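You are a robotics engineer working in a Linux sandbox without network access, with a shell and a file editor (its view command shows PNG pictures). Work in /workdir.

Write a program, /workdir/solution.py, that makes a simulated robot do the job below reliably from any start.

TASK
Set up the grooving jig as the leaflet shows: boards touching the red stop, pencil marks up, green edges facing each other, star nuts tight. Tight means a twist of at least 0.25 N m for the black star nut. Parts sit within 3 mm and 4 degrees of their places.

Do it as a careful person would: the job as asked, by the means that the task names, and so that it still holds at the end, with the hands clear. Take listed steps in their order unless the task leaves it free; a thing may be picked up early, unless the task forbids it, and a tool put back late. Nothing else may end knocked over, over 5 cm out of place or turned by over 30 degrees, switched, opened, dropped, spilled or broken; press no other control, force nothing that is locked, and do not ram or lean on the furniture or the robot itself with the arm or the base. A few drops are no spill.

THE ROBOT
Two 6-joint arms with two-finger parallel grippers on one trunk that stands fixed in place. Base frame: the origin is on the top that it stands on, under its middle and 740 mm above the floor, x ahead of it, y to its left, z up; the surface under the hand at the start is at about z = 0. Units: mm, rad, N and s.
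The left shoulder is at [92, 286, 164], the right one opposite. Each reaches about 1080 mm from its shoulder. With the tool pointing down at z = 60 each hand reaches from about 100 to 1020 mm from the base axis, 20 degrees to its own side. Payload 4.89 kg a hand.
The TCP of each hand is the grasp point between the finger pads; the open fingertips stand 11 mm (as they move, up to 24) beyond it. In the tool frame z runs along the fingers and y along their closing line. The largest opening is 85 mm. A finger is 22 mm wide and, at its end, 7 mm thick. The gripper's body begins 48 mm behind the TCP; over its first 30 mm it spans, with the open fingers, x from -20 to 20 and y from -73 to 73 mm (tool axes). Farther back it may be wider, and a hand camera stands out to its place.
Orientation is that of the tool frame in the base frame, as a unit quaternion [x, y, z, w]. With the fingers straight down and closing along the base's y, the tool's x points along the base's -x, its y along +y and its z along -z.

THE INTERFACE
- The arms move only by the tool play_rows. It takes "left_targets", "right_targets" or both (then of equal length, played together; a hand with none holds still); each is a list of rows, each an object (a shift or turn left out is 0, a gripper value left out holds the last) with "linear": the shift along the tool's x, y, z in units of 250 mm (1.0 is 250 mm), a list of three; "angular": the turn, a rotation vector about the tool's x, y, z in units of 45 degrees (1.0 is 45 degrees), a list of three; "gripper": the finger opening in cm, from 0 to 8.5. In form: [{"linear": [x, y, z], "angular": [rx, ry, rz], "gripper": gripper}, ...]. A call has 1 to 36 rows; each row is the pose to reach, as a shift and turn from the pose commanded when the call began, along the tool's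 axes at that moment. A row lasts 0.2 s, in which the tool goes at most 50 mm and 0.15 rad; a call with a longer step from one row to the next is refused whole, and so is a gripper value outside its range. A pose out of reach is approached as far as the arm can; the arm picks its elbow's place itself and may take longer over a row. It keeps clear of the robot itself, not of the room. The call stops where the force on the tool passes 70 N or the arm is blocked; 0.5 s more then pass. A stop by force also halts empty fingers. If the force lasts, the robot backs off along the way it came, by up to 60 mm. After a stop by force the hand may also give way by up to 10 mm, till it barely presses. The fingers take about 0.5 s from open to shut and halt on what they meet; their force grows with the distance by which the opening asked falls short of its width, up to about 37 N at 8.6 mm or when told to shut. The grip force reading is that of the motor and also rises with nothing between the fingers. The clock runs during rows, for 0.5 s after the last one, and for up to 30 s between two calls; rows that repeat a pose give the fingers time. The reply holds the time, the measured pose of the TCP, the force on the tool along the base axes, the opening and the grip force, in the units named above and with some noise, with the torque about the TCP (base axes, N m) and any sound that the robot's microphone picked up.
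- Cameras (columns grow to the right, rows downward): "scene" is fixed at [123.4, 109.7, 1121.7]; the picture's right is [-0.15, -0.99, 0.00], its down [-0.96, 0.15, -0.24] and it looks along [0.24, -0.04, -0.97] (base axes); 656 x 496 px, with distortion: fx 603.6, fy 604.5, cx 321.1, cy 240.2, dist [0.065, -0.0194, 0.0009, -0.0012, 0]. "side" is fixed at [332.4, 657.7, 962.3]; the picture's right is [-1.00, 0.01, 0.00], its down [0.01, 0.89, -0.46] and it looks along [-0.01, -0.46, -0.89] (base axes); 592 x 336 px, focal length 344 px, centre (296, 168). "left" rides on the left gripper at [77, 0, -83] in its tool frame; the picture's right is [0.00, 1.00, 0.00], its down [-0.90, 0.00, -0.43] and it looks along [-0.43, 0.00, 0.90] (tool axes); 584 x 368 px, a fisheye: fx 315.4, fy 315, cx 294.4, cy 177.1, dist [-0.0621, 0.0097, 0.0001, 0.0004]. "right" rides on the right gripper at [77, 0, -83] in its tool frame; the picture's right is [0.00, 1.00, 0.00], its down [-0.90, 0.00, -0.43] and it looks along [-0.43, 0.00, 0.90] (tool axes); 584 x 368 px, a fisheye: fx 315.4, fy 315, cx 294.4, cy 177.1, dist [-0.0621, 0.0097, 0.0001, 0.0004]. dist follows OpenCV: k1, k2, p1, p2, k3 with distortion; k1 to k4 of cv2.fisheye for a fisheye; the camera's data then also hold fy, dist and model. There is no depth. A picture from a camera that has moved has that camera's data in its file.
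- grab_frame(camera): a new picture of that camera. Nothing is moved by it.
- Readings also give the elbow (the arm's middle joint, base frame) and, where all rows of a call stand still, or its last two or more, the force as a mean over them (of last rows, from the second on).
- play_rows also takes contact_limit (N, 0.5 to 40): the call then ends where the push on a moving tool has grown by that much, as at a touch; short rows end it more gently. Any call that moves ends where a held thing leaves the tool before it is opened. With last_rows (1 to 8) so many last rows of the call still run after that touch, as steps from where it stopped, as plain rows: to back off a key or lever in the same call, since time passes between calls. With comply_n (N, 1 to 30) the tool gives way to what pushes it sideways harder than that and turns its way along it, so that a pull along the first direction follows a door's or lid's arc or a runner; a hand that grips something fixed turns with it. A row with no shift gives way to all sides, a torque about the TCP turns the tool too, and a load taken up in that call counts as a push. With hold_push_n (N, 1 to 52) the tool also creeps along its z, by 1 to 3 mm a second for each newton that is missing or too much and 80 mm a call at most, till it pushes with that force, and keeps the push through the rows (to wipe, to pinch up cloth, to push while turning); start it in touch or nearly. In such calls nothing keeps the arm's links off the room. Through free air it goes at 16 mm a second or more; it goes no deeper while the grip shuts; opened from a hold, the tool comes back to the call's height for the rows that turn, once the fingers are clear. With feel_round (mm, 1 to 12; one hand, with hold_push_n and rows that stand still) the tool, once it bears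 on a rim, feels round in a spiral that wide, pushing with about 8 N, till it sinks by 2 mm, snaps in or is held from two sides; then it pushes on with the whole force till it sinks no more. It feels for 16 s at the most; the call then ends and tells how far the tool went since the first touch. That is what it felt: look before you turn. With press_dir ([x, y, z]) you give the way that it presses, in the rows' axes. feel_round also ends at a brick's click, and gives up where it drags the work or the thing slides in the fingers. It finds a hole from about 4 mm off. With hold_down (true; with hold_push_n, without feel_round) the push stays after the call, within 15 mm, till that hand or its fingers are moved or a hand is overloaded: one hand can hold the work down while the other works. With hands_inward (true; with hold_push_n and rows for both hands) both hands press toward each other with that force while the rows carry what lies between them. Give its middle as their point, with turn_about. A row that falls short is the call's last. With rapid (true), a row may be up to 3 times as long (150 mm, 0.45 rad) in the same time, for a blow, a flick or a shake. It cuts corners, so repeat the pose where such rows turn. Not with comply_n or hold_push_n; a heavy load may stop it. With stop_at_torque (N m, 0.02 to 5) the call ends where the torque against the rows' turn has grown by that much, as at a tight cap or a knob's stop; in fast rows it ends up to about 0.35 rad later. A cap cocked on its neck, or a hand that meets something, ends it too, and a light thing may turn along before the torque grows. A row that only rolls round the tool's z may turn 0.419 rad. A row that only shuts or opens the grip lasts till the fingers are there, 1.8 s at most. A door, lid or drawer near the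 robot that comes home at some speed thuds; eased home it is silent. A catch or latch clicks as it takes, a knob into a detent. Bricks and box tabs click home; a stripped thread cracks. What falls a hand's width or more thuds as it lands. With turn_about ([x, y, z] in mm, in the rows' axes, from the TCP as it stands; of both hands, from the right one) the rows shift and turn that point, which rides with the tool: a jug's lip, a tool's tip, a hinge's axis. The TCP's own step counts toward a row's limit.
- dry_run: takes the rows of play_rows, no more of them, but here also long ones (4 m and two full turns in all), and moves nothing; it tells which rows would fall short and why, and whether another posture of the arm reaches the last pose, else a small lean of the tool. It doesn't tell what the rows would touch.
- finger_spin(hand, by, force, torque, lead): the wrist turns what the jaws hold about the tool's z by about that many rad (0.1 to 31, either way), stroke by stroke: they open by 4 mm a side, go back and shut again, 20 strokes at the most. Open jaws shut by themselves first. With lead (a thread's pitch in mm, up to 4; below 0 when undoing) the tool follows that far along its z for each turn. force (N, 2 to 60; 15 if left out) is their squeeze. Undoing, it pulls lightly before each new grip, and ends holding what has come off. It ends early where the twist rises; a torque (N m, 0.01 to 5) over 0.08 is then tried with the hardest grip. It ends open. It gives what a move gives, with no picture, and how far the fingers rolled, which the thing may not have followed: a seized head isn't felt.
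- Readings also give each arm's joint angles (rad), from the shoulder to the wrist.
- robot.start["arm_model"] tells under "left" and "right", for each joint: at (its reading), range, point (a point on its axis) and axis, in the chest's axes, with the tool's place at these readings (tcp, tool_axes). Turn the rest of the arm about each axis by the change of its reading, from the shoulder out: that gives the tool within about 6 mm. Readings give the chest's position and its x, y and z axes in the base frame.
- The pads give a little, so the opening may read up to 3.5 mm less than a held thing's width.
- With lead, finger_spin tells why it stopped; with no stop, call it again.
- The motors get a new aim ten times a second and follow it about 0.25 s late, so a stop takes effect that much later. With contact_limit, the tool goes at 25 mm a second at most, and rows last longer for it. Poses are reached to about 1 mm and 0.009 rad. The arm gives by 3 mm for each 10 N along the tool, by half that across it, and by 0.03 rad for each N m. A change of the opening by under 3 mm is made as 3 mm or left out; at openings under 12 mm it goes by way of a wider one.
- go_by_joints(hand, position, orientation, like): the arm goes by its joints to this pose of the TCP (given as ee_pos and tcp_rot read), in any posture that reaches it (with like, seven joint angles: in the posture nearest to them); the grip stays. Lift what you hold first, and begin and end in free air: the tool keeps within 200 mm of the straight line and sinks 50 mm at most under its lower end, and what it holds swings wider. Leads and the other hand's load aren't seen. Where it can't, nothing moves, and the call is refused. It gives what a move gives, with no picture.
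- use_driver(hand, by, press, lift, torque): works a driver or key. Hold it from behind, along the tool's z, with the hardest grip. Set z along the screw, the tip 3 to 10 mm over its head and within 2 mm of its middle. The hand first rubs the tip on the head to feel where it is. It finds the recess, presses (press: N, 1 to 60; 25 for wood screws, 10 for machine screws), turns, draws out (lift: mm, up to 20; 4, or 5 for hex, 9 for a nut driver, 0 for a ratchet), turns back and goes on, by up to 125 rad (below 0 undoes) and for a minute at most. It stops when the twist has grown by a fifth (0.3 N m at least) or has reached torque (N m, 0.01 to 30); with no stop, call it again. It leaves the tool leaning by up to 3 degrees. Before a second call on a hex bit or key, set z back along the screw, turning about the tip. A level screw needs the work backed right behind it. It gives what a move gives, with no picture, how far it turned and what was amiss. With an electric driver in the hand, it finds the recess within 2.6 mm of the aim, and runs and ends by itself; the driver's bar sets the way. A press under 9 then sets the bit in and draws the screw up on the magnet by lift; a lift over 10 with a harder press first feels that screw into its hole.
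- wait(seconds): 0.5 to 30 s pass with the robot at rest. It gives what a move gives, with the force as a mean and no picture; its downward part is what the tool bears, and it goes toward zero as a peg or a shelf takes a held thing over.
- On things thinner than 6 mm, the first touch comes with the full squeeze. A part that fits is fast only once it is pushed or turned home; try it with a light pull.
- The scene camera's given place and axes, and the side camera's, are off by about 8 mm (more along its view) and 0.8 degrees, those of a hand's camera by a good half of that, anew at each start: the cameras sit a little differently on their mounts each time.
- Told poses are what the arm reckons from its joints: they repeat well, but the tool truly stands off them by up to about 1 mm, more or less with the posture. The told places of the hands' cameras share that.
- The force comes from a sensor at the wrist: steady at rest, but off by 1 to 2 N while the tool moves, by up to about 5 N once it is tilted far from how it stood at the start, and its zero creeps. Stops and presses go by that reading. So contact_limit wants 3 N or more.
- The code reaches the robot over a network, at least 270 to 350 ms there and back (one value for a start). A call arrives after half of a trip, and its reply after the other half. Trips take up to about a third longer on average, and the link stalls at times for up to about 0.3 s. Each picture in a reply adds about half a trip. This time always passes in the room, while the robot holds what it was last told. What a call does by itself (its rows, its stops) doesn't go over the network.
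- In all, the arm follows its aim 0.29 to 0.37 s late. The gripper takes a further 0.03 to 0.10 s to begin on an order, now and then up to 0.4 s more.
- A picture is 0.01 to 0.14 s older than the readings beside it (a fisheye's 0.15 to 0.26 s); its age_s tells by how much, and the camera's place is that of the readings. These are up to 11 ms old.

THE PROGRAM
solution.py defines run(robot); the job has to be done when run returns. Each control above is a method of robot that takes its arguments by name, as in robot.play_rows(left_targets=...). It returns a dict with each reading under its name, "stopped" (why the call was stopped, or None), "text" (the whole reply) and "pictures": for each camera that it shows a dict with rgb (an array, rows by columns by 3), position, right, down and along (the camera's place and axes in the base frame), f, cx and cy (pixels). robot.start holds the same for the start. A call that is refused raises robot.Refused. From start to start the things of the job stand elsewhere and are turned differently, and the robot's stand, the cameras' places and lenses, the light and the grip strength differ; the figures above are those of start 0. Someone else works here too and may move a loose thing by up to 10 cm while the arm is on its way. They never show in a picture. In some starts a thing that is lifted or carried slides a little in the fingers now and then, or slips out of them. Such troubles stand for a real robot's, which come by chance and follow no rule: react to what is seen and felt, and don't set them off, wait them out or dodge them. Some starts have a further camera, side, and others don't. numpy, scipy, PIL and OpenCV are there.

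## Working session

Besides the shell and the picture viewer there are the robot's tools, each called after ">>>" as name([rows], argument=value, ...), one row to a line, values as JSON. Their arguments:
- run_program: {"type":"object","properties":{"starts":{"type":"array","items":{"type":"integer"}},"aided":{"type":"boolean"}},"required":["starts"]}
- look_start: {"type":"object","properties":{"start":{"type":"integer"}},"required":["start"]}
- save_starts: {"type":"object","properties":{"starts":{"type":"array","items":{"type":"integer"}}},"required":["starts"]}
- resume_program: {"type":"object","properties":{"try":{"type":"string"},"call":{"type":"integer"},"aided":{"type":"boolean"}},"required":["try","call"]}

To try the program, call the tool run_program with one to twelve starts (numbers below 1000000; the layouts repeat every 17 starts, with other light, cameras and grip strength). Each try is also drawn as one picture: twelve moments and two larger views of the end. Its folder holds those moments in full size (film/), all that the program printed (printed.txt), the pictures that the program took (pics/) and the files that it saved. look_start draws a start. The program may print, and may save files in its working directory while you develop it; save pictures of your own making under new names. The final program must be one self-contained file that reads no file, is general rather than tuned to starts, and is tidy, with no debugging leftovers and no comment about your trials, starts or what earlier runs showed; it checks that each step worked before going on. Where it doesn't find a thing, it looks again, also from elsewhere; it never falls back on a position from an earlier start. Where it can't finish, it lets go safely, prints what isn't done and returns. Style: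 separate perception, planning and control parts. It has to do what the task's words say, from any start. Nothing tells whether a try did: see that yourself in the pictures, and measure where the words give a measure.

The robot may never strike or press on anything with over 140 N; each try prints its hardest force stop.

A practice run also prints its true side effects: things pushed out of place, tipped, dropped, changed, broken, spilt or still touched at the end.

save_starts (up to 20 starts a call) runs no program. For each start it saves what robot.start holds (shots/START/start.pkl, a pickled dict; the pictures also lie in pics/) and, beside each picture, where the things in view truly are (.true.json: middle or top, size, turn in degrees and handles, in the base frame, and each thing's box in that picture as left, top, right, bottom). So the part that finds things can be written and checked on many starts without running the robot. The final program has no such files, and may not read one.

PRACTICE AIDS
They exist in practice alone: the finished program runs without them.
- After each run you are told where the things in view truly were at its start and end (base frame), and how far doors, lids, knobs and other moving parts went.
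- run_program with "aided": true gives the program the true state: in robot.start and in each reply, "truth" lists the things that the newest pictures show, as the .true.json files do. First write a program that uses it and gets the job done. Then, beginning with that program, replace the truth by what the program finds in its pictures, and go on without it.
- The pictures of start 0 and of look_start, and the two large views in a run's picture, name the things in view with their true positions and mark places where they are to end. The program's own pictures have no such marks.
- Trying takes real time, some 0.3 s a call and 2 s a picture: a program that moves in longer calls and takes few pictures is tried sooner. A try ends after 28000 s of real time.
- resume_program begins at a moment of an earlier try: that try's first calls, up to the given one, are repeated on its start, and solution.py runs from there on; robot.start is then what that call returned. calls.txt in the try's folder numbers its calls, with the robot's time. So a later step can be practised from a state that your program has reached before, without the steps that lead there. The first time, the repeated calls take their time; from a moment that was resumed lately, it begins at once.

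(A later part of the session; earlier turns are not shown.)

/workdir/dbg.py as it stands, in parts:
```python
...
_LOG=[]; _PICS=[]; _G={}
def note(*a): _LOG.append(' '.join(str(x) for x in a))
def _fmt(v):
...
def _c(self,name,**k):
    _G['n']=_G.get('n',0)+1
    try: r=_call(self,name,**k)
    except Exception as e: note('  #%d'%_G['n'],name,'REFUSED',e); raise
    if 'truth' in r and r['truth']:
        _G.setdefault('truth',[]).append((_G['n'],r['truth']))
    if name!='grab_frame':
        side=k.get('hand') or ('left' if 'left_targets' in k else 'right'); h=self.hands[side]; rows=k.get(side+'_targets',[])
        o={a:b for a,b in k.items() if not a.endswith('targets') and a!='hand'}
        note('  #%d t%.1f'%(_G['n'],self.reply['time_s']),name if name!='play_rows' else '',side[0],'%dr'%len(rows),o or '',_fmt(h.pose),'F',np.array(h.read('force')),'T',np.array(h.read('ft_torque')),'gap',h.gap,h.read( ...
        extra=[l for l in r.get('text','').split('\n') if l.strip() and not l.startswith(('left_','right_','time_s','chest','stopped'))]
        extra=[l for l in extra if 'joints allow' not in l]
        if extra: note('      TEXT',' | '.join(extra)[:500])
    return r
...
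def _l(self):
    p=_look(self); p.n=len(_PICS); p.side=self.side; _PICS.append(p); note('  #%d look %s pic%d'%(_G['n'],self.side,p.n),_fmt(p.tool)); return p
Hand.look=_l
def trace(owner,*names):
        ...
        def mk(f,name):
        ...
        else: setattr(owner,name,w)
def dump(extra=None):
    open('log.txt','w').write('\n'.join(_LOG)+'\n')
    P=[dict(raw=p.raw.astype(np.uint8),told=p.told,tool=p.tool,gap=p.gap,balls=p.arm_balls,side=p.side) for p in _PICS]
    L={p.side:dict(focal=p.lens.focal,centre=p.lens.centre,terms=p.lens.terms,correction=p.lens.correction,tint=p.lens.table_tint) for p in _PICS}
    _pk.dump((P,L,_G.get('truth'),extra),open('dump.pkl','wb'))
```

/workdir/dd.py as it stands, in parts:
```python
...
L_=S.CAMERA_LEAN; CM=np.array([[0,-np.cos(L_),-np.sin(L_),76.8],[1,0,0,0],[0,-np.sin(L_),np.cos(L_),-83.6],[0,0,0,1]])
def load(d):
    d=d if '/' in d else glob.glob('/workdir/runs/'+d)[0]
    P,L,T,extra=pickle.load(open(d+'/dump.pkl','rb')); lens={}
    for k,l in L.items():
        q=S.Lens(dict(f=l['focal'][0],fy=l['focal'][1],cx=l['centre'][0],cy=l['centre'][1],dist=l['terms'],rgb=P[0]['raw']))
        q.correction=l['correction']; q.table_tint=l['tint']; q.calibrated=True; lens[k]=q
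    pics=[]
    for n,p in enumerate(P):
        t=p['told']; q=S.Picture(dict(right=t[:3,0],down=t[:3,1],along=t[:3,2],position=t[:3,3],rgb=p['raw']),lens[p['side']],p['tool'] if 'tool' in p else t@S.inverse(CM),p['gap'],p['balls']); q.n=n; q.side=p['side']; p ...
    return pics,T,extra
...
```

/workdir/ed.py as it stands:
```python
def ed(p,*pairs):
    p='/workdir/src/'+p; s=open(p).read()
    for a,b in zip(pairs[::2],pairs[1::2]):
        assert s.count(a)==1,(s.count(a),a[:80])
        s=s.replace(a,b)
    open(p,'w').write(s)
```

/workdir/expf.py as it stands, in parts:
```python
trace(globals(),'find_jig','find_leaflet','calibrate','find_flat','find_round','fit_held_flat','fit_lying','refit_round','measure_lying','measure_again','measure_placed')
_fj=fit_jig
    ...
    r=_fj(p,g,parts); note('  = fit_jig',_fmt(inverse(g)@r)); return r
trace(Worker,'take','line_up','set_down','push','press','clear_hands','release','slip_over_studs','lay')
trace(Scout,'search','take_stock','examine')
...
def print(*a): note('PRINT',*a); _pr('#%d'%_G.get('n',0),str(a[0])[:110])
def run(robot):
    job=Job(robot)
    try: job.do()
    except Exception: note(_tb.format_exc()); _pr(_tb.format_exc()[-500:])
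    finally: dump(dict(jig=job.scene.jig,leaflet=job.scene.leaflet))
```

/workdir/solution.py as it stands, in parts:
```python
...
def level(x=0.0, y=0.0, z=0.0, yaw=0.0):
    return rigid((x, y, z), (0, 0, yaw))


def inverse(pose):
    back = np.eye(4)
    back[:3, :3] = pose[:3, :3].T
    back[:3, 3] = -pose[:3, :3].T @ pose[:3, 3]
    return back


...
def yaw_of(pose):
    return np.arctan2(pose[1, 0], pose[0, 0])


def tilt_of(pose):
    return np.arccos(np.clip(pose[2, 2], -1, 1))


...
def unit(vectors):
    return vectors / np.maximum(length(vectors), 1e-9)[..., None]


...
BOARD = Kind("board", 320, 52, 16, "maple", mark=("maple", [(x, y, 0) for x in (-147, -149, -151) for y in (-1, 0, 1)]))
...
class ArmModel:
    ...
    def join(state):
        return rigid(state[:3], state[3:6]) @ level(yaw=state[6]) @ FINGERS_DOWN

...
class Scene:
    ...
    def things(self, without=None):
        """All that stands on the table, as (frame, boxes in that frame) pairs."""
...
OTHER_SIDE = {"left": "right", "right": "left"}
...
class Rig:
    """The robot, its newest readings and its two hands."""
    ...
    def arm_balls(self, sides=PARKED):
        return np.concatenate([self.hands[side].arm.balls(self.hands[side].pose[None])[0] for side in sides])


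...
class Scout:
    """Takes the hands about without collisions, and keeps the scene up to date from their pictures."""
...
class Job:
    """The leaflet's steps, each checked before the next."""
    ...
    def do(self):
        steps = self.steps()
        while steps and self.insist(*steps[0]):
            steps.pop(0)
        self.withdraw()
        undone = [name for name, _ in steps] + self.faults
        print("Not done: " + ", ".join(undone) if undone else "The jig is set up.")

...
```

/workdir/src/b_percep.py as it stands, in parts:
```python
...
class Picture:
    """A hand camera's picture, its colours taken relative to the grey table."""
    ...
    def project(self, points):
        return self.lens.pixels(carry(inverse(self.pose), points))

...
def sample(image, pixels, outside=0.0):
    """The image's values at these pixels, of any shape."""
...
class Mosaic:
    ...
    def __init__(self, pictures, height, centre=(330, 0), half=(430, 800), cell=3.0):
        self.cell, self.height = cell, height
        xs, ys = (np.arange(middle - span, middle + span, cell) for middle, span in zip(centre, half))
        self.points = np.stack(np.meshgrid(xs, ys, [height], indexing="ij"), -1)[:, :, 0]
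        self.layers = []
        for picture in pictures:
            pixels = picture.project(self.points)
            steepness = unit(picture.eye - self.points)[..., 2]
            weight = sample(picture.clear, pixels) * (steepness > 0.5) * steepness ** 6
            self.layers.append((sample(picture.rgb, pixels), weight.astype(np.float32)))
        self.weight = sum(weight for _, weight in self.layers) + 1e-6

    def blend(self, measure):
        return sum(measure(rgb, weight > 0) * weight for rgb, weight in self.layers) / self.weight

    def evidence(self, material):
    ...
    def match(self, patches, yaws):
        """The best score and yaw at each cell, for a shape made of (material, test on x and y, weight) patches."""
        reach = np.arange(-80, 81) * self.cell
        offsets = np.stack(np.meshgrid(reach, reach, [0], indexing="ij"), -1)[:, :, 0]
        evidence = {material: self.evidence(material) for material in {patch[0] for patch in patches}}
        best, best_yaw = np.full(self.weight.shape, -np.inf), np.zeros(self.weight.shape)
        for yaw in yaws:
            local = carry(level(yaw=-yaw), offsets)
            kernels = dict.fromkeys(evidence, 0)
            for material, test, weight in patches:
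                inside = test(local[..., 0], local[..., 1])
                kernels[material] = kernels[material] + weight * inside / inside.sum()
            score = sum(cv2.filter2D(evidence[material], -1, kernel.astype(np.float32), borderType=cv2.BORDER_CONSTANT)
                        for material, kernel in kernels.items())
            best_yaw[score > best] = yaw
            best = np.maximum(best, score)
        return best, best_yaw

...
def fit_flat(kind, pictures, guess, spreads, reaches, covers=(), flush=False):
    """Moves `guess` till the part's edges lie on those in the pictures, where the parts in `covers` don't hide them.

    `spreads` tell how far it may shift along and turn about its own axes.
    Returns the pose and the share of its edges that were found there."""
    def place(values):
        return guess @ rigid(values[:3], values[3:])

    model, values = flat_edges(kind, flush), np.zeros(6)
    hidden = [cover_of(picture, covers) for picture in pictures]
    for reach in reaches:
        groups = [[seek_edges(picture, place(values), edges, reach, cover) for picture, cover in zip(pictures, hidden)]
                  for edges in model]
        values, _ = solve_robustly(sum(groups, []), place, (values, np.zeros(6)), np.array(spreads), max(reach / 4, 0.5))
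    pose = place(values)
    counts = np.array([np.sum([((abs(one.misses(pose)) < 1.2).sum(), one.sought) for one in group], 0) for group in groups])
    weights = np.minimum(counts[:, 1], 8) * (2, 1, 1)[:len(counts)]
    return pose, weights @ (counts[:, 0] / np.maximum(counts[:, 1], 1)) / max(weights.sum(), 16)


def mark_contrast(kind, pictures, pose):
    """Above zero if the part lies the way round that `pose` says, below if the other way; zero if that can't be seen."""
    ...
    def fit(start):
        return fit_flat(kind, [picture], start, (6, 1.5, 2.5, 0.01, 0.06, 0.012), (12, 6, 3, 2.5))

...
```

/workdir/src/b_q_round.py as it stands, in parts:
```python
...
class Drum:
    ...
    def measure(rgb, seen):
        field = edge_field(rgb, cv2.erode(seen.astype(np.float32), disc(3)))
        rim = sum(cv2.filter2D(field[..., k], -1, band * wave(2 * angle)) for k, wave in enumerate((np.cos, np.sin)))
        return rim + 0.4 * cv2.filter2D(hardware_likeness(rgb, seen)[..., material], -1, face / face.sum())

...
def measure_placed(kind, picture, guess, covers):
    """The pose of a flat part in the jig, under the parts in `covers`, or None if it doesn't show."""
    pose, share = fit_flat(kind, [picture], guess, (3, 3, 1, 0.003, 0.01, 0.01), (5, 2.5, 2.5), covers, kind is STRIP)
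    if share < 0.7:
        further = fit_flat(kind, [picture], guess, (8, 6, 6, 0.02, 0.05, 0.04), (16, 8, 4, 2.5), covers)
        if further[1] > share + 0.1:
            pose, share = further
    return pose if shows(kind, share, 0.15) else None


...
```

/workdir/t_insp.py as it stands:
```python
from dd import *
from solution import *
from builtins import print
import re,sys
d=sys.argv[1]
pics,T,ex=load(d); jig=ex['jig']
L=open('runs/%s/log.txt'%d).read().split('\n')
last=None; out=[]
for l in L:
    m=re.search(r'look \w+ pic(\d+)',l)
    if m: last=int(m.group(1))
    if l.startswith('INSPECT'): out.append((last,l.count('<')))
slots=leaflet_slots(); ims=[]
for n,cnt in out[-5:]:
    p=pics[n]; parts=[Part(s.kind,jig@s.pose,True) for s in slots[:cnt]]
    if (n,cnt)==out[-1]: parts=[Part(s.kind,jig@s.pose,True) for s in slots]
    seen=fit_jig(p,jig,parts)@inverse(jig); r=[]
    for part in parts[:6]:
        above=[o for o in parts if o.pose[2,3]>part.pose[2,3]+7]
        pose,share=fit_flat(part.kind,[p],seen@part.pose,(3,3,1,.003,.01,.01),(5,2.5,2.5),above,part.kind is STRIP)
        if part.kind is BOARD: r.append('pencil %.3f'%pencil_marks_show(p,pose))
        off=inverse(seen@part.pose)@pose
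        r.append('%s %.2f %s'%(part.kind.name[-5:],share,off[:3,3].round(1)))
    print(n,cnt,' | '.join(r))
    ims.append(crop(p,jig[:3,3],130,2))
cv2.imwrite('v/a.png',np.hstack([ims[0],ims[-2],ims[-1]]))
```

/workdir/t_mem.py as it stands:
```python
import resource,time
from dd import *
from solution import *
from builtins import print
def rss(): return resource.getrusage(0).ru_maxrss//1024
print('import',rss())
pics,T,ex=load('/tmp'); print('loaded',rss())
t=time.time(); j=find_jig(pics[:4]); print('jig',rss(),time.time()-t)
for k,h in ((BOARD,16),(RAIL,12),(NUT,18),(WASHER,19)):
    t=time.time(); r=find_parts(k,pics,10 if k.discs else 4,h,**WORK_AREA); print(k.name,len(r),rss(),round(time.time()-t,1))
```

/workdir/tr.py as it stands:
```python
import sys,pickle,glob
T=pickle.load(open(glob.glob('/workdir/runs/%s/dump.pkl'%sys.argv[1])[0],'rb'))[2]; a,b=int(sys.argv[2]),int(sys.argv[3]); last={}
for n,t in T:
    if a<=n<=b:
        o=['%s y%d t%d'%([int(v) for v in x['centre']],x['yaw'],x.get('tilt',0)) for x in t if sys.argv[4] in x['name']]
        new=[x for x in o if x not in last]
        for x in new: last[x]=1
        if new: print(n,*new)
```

```bash
cd /workdir && python3 - <<'E'
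s=open('dbg.py').read()
s=s.replace("def note(*a): _LOG.append(' '.join(str(x) for x in a))","_LOGF=[]\ndef note(*a):\n    if not _LOGF: _LOGF.append(open('log.txt','w',buffering=1))\n    _LOGF[0].write(' '.join(str(x) for x in a)+'\\n')\ndef keep(*a):\n    with open('dump.pkl','ab') as f: _pk.dump(a,f)")
s=s.replace("        _G.setdefault('truth',[]).append((_G['n'],r['truth']))","        keep('truth',_G['n'],[{q:t[q] for q in t if q in('name','centre','yaw','tilt')} for t in r['truth']])")
s=s.replace("p.side=self.side; _PICS.append(p);","p.side=self.side; _PICS.append(0); keep('pic',dict(raw=cv2.imencode('.png',p.raw.astype(np.uint8))[1],told=p.told,tool=p.tool,gap=p.gap,balls=p.arm_balls,side=p.side),dict(focal=p.lens.focal,centre=p.lens.centre,terms=p.lens.terms,correction=p.lens.correction,tint=p.lens.table_tint));")
a=s.index("def dump(extra"); b=s.index("trace(globals(),'find_jig'")
s=s[:a]+s[b:]
a=s.index("trace(Worker,'take'")
s=s[:a]+'''trace(Worker,'take','line_up','set_down','push','press','release','slip_over_studs','lay','drag')
trace(Scout,'search','examine')
trace(Planner,'regrip','drag')
trace(Job,'see_to','see_on_stud','square_boards','unscrew','fingers_round','recover')
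_ins=Scout.inspect
def _i(self,*a):
    r=_ins(self,*a); note('INSPECT',' '.join(p.kind.name[-5:]+_fmt(inverse(self.scene.jig)@p.pose) for p in self.scene.placed if not p.kind.discs),'unseen',len(r[1])); return r
Scout.inspect=_i
_ts=Scout.take_stock
def _t(self,p):
    _ts(self,p); keep('extra',dict(jig=self.scene.jig,leaflet=self.scene.leaflet)); note('STOCK',' '.join(p.kind.name[-5:]+'(%.0f %.0f %.0f y%.0f t%.0f)'%(*p.pose[:3,3],np.degrees(yaw_of(p.pose)),np.degrees(tilt_of(p.pose))) for p in self.scene.parts if not p.placed))
Scout.take_stock=_t
_go=Scout.go
def _g(self,hand,goal,gap=None):
    try: _go(self,hand,goal,gap)
    except Setback as e:
        if 'free way' in str(e): note('NOWAY',hand.side,_fmt(hand.aim),_fmt(goal)); keep('noway',_G['n'],hand.side,hand.aim,goal,hand.gap,gap,hand.grip and (hand.grip.part.kind.name,hand.grip.hold),self.scene.things(hand.grip and hand.grip.part),self.rig.arm_balls([OTHER_SIDE[hand.side]]))
        raise
Scout.go=_g
def print(*a): note('PRINT',*a)
'''
open('dbg.py','w').write(s)
open('expf.py','w').write('''def run(robot):
    import builtins,resource
    try: Job(robot).do()
    except Exception: note(_tb.format_exc()); builtins.print(_tb.format_exc()[-500:])
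    note('PRINT cpu %d s, %d MB'%(_tm.process_time(),resource.getrusage(0).ru_maxrss//1024))
''')
open('inj.py','w').write('''
_call2=Rig.call; _rng=[]; _dropped={}
def _inj(self,name,**k):
    if not _rng: _rng.append(np.random.default_rng(int(abs(self.robot.start['pictures']['left']['rgb'].astype(int).sum()))))
    side='left' if 'left_targets' in k else 'right'; h=self.hands[side]; rows=k.get(side+'_targets',[])
    if name=='play_rows' and h.grip and h.holds and len(k)==1 and len(rows)>=6 and id(h.grip) not in _dropped:
        kind=h.grip.part.kind
        if _dropped.get(kind.name,0)<INJ_MAX.get(kind.name,0) and _rng[0].random()<INJ_P:
            _dropped[kind.name]=_dropped.get(kind.name,0)+1
            n=int(_rng[0].integers(1,len(rows)-1)); rows=[dict(r) for r in rows[:n+3]]
            for r in rows[n:]: r['gripper']=(kind.width+8)/10
            _call2(self,name,**{side+'_targets':rows})
            r=_call2(self,name,**{side+'_targets':[{'gripper':(kind.width-10)/10}]*2})
            return {**r,'stopped':'INJECTED drop'}
    return _call2(self,name,**k)
Rig.call=_inj
INJ_P=0.3; INJ_MAX={'board':1,'fence strip':1,'guide rail':1,'washer':3,'star nut':2}
''')
s=open('dd.py').read()
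s=s.replace("    P,L,T,extra=pickle.load(open(d+'/dump.pkl','rb')); lens={}\n","    P,L,T,extra=read(d); lens={}\n")
s=s.replace("def load(d):","""def records(d):
    d=d if '/' in d else glob.glob('/workdir/runs/'+d)[0]
    with open(d+'/dump.pkl','rb') as f:
        while 1:
            try: yield pickle.load(f)
            except Exception: return
def read(d):
    P,L,T,extra=[],{},[],None
    for r in records(d):
        if not isinstance(r[0],str): return r
        if r[0]=='pic': P.append(r[1]); L[r[1]['side']]=r[2]
        if r[0]=='truth': T.append(r[1:])
        if r[0]=='extra': extra=r[1]
    return P,L,T,extra
class Lazy:
    def __init__(s,f,n): s.f,s.n,s.c=f,n,{}
    def __len__(s): return s.n
    def __getitem__(s,k):
        if isinstance(k,slice): return [s[i] for i in range(s.n)[k]]
        k=range(s.n)[k]
        if k not in s.c: s.c[k]=s.f(k)
        return s.c[k]
def raw(p): return p['raw'] if p['raw'].ndim==3 else cv2.imdecode(p['raw'],1)
def load(d):""")
s=s.replace("rgb=P[0]['raw']","rgb=raw(P[0])")
a=s.index("    pics=[]\n"); b=s.index("def bgr")
s=s[:a]+"""    def mk(n):
        p=P[n]; t=p['told']; q=S.Picture(dict(right=t[:3,0],down=t[:3,1],along=t[:3,2],position=t[:3,3],rgb=raw(p)),lens[p['side']],p['tool'],p['gap'],p['balls']); q.n=n; q.side=p['side']; return q
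    return Lazy(mk,len(P)),T,extra
"""+s[b:]
open('dd.py','w').write(s)
s=open('tr.py').read().replace("pickle.load(open(glob.glob('/workdir/runs/%s/dump.pkl'%sys.argv[1])[0],'rb'))[2]","__import__('dd').read(sys.argv[1])[2]")
open('tr.py','w').write(s)

from ed import ed
ed('b_percep.py',
'''        self.cell, self.height = cell, height
        xs, ys = (np.arange(middle - span, middle + span, cell) for middle, span in zip(centre, half))
        self.points = np.stack(np.meshgrid(xs, ys, [height], indexing="ij"), -1)[:, :, 0]
        self.layers = []
        for picture in pictures:
            pixels = picture.project(self.points)
            steepness = unit(picture.eye - self.points)[..., 2]
            weight = sample(picture.clear, pixels) * (steepness > 0.5) * steepness ** 6
            self.layers.append((sample(picture.rgb, pixels), weight.astype(np.float32)))
        self.weight = sum(weight for _, weight in self.layers) + 1e-6

    def blend(self, measure):
        return sum(measure(rgb, weight > 0) * weight for rgb, weight in self.layers) / self.weight
''','''        self.pictures, self.cell = pictures, cell
        xs, ys = (np.arange(middle - span, middle + span, cell) for middle, span in zip(centre, half))
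        self.points = np.stack(np.meshgrid(xs, ys, [height], indexing="ij"), -1)[:, :, 0]

    def blend(self, measure):
        """The mean of `measure` over the pictures, the steepest views counting most."""
        total, weights = np.zeros((2, *self.points.shape[:2]), np.float32)
        for picture in self.pictures:
            steepness = unit(picture.eye - self.points)[..., 2]
            if (steepness > 0.5).any():
                patch, = ndimage.find_objects((steepness > 0.5).astype(np.uint8))
                pixels = picture.project(self.points[patch])
                weight = sample(picture.clear, pixels) * (steepness[patch] > 0.5) * steepness[patch] ** 6
                total[patch] += measure(sample(picture.rgb, pixels), weight > 0) * weight
                weights[patch] += weight
        return total / (weights + 1e-6)
''',
"best, best_yaw = np.full(self.weight.shape, -np.inf), np.zeros(self.weight.shape)","best, best_yaw = np.full(self.points.shape[:2], -np.inf), np.zeros(self.points.shape[:2])",
'''    weights = np.minimum(counts[:, 1], 8) * (2, 1, 1)[:len(counts)]
    return pose, weights @ (counts[:, 0] / np.maximum(counts[:, 1], 1)) / max(weights.sum(), 16)
''','''    weights = np.minimum(counts[:, 1], 8) * (2, 1, 1)[:len(counts)]
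    shares = counts[:, 0] / np.maximum(counts[:, 1], 1)
    lengthwise = max(shares[1:]) if counts[1, 1] >= 8 else 1.0
    return pose, min(weights @ shares / max(weights.sum(), 16), 0.2 + 1.5 * lengthwise)
''')
ed('b_q_round.py',
'''    if share < 0.7:
        further = fit_flat(kind, [picture], guess, (8, 6, 6, 0.02, 0.05, 0.04), (16, 8, 4, 2.5), covers)
        if further[1] > share + 0.1:
            pose, share = further
''','''    if share < 0.7:
        starts = [guess @ level(x=slide) for slide in (range(-112, 113, 16) if kind is BOARD else (0,))]
        spreads = (8, 6, 1, 0.003, 0.01, 0.04) if kind is BOARD else (8, 6, 6, 0.02, 0.05, 0.04)
        fits = [fit_flat(kind, [picture], start, spreads, (16, 8, 4, 2.5), covers) for start in starts]
        pose, share = max(fits + [(pose, share + 0.1)], key=lambda fit: fit[1])
''')
E
./build.sh; python3 t_mem.py; cat > t_x.py <<'E'
from dd import *
from solution import *
pics,T,ex=load('012_start5'); jig=ex['jig']
for n in (47,48,53):
  for y in (32.5,-32.5):
    g=jig@level(-7,y if n<50 else .8*y,16); r=measure_placed(BOARD,pics[n],g,[])
    print(n,None if r is None else (inverse(jig)@r)[:3,3],fit_flat(BOARD,[pics[n]],g,(3,3,1,.003,.01,.01),(5,2.5,2.5))[1])
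E
python3 t_x.py; python3 t_insp.py 010_start77 | sed 's/pencil [0-9.]* |//g' | cut -c1-170
```

```text
import 79
loaded 135
jig 165 1.117020606994629
board 2 237 1.2
guide rail 2 237 1.4
star nut 4 295 10.6
washer 4 390 6.0
47 [-7.46 32.79 16.  ] 0.9642857142857143
47 [ -7.23 -32.47  16.41] 0.9166666666666666
48 [-7.67 32.77 16.14] 0.9761904761904763
48 [ -7.2  -32.49  16.35] 0.9206349206349206
53 [-0.48 26.44 16.03] 0.5161782661782662
53 [ -6.27 -25.38  16.15] 0.4734299516908212
64 4  board 0.87 [ 0.2  0.4 -0.1] |  board 0.85 [ 0.1  0.4 -0. ] | strip 0.84 [ 0.2 -0.9  0.8] | strip 0.85 [0.6 1.8 1.8]
84 5  board 0.74 [-0.1  0.4 -0.3] |  board 0.81 [ 0.2  0.5 -0. ] | strip 0.81 [-0.2 -0.7  0. ] | strip 0.77 [1.  1.7 1. ] |  rail 0.94 [ 0.2  0.6 -0.6]
97 6  board 0.95 [-0.2  0.6 -0.1] |  board 0.95 [-0.   0.4 -0. ] | strip 1.00 [-0.1 -0.6 -0.1] | strip 0.98 [0.  1.5 0.5] |  rail 0.95 [-0.1  0.5 -0.3] |  rail 0.95 [-0.9
98 6  board 0.93 [-0.1  0.6 -0.2] |  board 0.92 [-0.1  0.5  0. ] | strip 1.00 [-0.1 -0.5 -0.2] | strip 1.00 [0.  1.6 0.7] |  rail 0.95 [-0.1  0.3 -0.1] |  rail 0.95 [-0.8
197 6  board 0.89 [ 0.2  0.6 -0.3] |  board 0.85 [ 0.5  0.5 -0. ] | strip 1.00 [ 0.2 -0.4 -0.7] | strip 0.88 [0.  1.8 0.4] |  rail 1.00 [-0.   0.5  0.1] |  rail 1.00 [ 0.Traceback (most recent call last):
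  File "<stdin>", line 5, in <module>
ValueError: substring not found
```

```bash
cd /workdir && python3 - <<'E'
s=open('dbg.py').read()+open('expf.py').read()
s=s.replace("def note(*a): _LOG.append(' '.join(str(x) for x in a))","_LOGF=[]\ndef note(*a):\n    if not _LOGF: _LOGF.append(open('log.txt','w',buffering=1))\n    _LOGF[0].write(' '.join(str(x) for x in a)+'\\n')\ndef keep(*a):\n    with open('dump.pkl','ab') as f: _pk.dump(a,f)")
s=s.replace("        _G.setdefault('truth',[]).append((_G['n'],r['truth']))","        keep('truth',_G['n'],[{q:t[q] for q in t if q in('name','centre','yaw','tilt')} for t in r['truth']])")
s=s.replace("p.side=self.side; _PICS.append(p);","p.side=self.side; _PICS.append(0); keep('pic',dict(raw=cv2.imencode('.png',p.raw.astype(np.uint8))[1],told=p.told,tool=p.tool,gap=p.gap,balls=p.arm_balls,side=p.side),dict(focal=p.lens.focal,centre=p.lens.centre,terms=p.lens.terms,correction=p.lens.correction,tint=p.lens.table_tint));")
a=s.index("def dump(extra"); b=s.index("trace(globals(),'find_jig'")
s=s[:a]+s[b:]
a=s.index("trace(Worker,'take'")
s=s[:a]+'''trace(Worker,'take','line_up','set_down','push','press','release','slip_over_studs','lay','drag')
trace(Scout,'search','examine')
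trace(Planner,'regrip','drag')
trace(Job,'see_to','see_on_stud','square_boards','unscrew','fingers_round','recover')
_ins=Scout.inspect
def _i(self,*a):
    r=_ins(self,*a); note('INSPECT',' '.join(p.kind.name[-5:]+_fmt(inverse(self.scene.jig)@p.pose) for p in self.scene.placed if not p.kind.discs),'unseen',len(r[1])); return r
Scout.inspect=_i
_ts=Scout.take_stock
def _t(self,p):
    _ts(self,p); keep('extra',dict(jig=self.scene.jig,leaflet=self.scene.leaflet)); note('STOCK',' '.join(p.kind.name[-5:]+'(%.0f %.0f %.0f y%.0f t%.0f)'%(*p.pose[:3,3],np.degrees(yaw_of(p.pose)),np.degrees(tilt_of(p.pose))) for p in self.scene.parts if not p.placed))
Scout.take_stock=_t
_go=Scout.go
def _g(self,hand,goal,gap=None):
    try: _go(self,hand,goal,gap)
    except Setback as e:
        if 'free way' in str(e): note('NOWAY',hand.side,_fmt(hand.aim),_fmt(goal)); keep('noway',_G['n'],hand.side,hand.aim,goal,hand.gap,gap,hand.grip and (hand.grip.part.kind.name,hand.grip.hold),self.scene.things(hand.grip and hand.grip.part),self.rig.arm_balls([OTHER_SIDE[hand.side]]))
        raise
Scout.go=_g
def print(*a): note('PRINT',*a)
'''
open('dbg.py','w').write(s)
open('expf.py','w').write('''def run(robot):
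    import builtins,resource
    try: Job(robot).do()
    except Exception: note(_tb.format_exc()); builtins.print(_tb.format_exc()[-500:])
    note('PRINT cpu %d s, %d MB'%(_tm.process_time(),resource.getrusage(0).ru_maxrss//1024))
''')
open('inj.py','w').write('''
_call2=Rig.call; _rng=[]; _dropped={}
def _inj(self,name,**k):
    if not _rng: _rng.append(np.random.default_rng(int(abs(self.robot.start['pictures']['left']['rgb'].astype(int).sum()))))
    side='left' if 'left_targets' in k else 'right'; h=self.hands[side]; rows=k.get(side+'_targets',[])
    if name=='play_rows' and h.grip and h.holds and len(k)==1 and len(rows)>=6:
        kind=h.grip.part.kind
        if _dropped.get(kind.name,0)<INJ_MAX.get(kind.name,0) and _rng[0].random()<INJ_P:
            _dropped[kind.name]=_dropped.get(kind.name,0)+1
            n=int(_rng[0].integers(1,len(rows)-1)); rows=[dict(r) for r in rows[:n+3]]
            for r in rows[n:]: r['gripper']=(kind.width+8)/10
            _call2(self,name,**{side+'_targets':rows})
            r=_call2(self,name,**{side+'_targets':[{'gripper':(kind.width-10)/10}]*2})
            return {**r,'stopped':'INJECTED drop'}
    return _call2(self,name,**k)
Rig.call=_inj
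INJ_P=0.3; INJ_MAX={'board':1,'fence strip':1,'guide rail':1,'washer':3,'star nut':2}
''')
s=open('dd.py').read()
s=s.replace("    P,L,T,extra=pickle.load(open(d+'/dump.pkl','rb')); lens={}\n","    P,L,T,extra=read(d); lens={}\n")
s=s.replace("def load(d):","""def records(d):
    d=d if '/' in d else glob.glob('/workdir/runs/'+d)[0]
    with open(d+'/dump.pkl','rb') as f:
        while 1:
            try: yield pickle.load(f)
            except Exception: return
def read(d):
    P,L,T,extra=[],{},[],None
    for r in records(d):
        if not isinstance(r[0],str): return r
        if r[0]=='pic': P.append(r[1]); L[r[1]['side']]=r[2]
        if r[0]=='truth': T.append(r[1:])
        if r[0]=='extra': extra=r[1]
    return P,L,T,extra
class Lazy:
    def __init__(s,f,n): s.f,s.n,s.c=f,n,{}
    def __len__(s): return s.n
    def __getitem__(s,k):
        if isinstance(k,slice): return [s[i] for i in range(s.n)[k]]
        k=range(s.n)[k]
        if k not in s.c: s.c[k]=s.f(k)
        return s.c[k]
def raw(p): return p['raw'] if p['raw'].ndim==3 else cv2.imdecode(p['raw'],1)
def load(d):""")
s=s.replace("rgb=P[0]['raw']","rgb=raw(P[0])")
a=s.index("    pics=[]\n"); b=s.index("def bgr")
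s=s[:a]+"""    def mk(n):
        p=P[n]; t=p['told']; q=S.Picture(dict(right=t[:3,0],down=t[:3,1],along=t[:3,2],position=t[:3,3],rgb=raw(p)),lens[p['side']],p['tool'],p['gap'],p['balls']); q.n=n; q.side=p['side']; return q
    return Lazy(mk,len(P)),T,extra
"""+s[b:]
open('dd.py','w').write(s)
s=open('tr.py').read().replace("pickle.load(open(glob.glob('/workdir/runs/%s/dump.pkl'%sys.argv[1])[0],'rb'))[2]","__import__('dd').read(sys.argv[1])[2]")
open('tr.py','w').write(s)

from ed import ed
ed('b_percep.py',
'''        self.cell, self.height = cell, height
        xs, ys = (np.arange(middle - span, middle + span, cell) for middle, span in zip(centre, half))
        self.points = np.stack(np.meshgrid(xs, ys, [height], indexing="ij"), -1)[:, :, 0]
        self.layers = []
        for picture in pictures:
            pixels = picture.project(self.points)
            steepness = unit(picture.eye - self.points)[..., 2]
            weight = sample(picture.clear, pixels) * (steepness > 0.5) * steepness ** 6
            self.layers.append((sample(picture.rgb, pixels), weight.astype(np.float32)))
        self.weight = sum(weight for _, weight in self.layers) + 1e-6

    def blend(self, measure):
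        return sum(measure(rgb, weight > 0) * weight for rgb, weight in self.layers) / self.weight
''','''        self.pictures, self.cell = pictures, cell
        xs, ys = (np.arange(middle - span, middle + span, cell) for middle, span in zip(centre, half))
        self.points = np.stack(np.meshgrid(xs, ys, [height], indexing="ij"), -1)[:, :, 0]

    def blend(self, measure):
        """The mean of `measure` over the pictures, the steepest views counting most."""
        total, weights = np.zeros((2, *self.points.shape[:2]), np.float32)
        for picture in self.pictures:
            steepness = unit(picture.eye - self.points)[..., 2]
            for patch in ndimage.find_objects((steepness > 0.5).astype(np.uint8)):
                pixels = picture.project(self.points[patch])
                weight = sample(picture.clear, pixels) * (steepness[patch] > 0.5) * steepness[patch] ** 6
                total[patch] += measure(sample(picture.rgb, pixels), weight > 0) * weight
                weights[patch] += weight
        return total / (weights + 1e-6)
''',
"best, best_yaw = np.full(self.weight.shape, -np.inf), np.zeros(self.weight.shape)","best, best_yaw = np.full(self.points.shape[:2], -np.inf), np.zeros(self.points.shape[:2])",
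'''    weights = np.minimum(counts[:, 1], 8) * (2, 1, 1)[:len(counts)]
    return pose, weights @ (counts[:, 0] / np.maximum(counts[:, 1], 1)) / max(weights.sum(), 16)
''','''    weights = np.minimum(counts[:, 1], 8) * (2, 1, 1)[:len(counts)]
    shares = counts[:, 0] / np.maximum(counts[:, 1], 1)
    lengthwise = max(shares[1:]) if counts[1, 1] >= 8 else 1.0
    return pose, min(weights @ shares / max(weights.sum(), 16), 0.2 + 1.5 * lengthwise)
''')
ed('b_q_round.py',
'''    if share < 0.7:
        further = fit_flat(kind, [picture], guess, (8, 6, 6, 0.02, 0.05, 0.04), (16, 8, 4, 2.5), covers)
        if further[1] > share + 0.1:
            pose, share = further
''','''    if share < 0.7:
        starts = [guess @ level(x=slide) for slide in (range(-112, 113, 16) if kind is BOARD else (0,))]
        spreads = (8, 6, 1, 0.003, 0.01, 0.04) if kind is BOARD else (8, 6, 6, 0.02, 0.05, 0.04)
        fits = [fit_flat(kind, [picture], start, spreads, (16, 8, 4, 2.5), covers) for start in starts]
        pose, share = max(fits + [(pose, share + 0.1)], key=lambda fit: fit[1])
''')
E
./build.sh; python3 t_mem.py; python3 t_x.py; python3 t_insp.py 010_start77 | sed 's/pencil [0-9.]* |//g' | cut -c1-170
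```

```text
import 79
loaded 117
jig 139 1.192863941192627
board 2 214 1.1
guide rail 2 216 1.2
star nut 4 244 9.5
washer 4 278 4.4
47 [-7.46 32.79 16.  ] 0.9642857142857143
47 [ -7.23 -32.47  16.41] 0.9166666666666666
48 [-7.67 32.77 16.14] 0.9761904761904763
48 [ -7.2  -32.49  16.35] 0.9206349206349206
53 [ 0.05 26.42 16.04] 0.25357142857142856
53 [-37.75 -25.66  15.78] 0.33043478260869563
64 4  board 0.87 [ 0.2  0.4 -0.1] |  board 0.85 [ 0.1  0.4 -0. ] | strip 0.84 [ 0.2 -0.9  0.8] | strip 0.85 [0.6 1.8 1.8]
84 5  board 0.74 [-0.1  0.4 -0.3] |  board 0.81 [ 0.2  0.5 -0. ] | strip 0.81 [-0.2 -0.7  0. ] | strip 0.77 [1.  1.7 1. ] |  rail 0.94 [ 0.2  0.6 -0.6]
97 6  board 0.95 [-0.2  0.6 -0.1] |  board 0.95 [-0.   0.4 -0. ] | strip 1.00 [-0.1 -0.6 -0.1] | strip 0.98 [0.  1.5 0.5] |  rail 0.95 [-0.1  0.5 -0.3] |  rail 0.95 [-0.9
98 6  board 0.93 [-0.1  0.6 -0.2] |  board 0.92 [-0.1  0.5  0. ] | strip 1.00 [-0.1 -0.5 -0.2] | strip 1.00 [0.  1.6 0.7] |  rail 0.95 [-0.1  0.3 -0.1] |  rail 0.95 [-0.8
197 6  board 0.89 [ 0.2  0.6 -0.3] |  board 0.85 [ 0.5  0.5 -0. ] | strip 1.00 [ 0.2 -0.4 -0.7] | strip 0.88 [0.  1.8 0.4] |  rail 1.00 [-0.   0.5  0.1] |  rail 1.00 [ 0.
```

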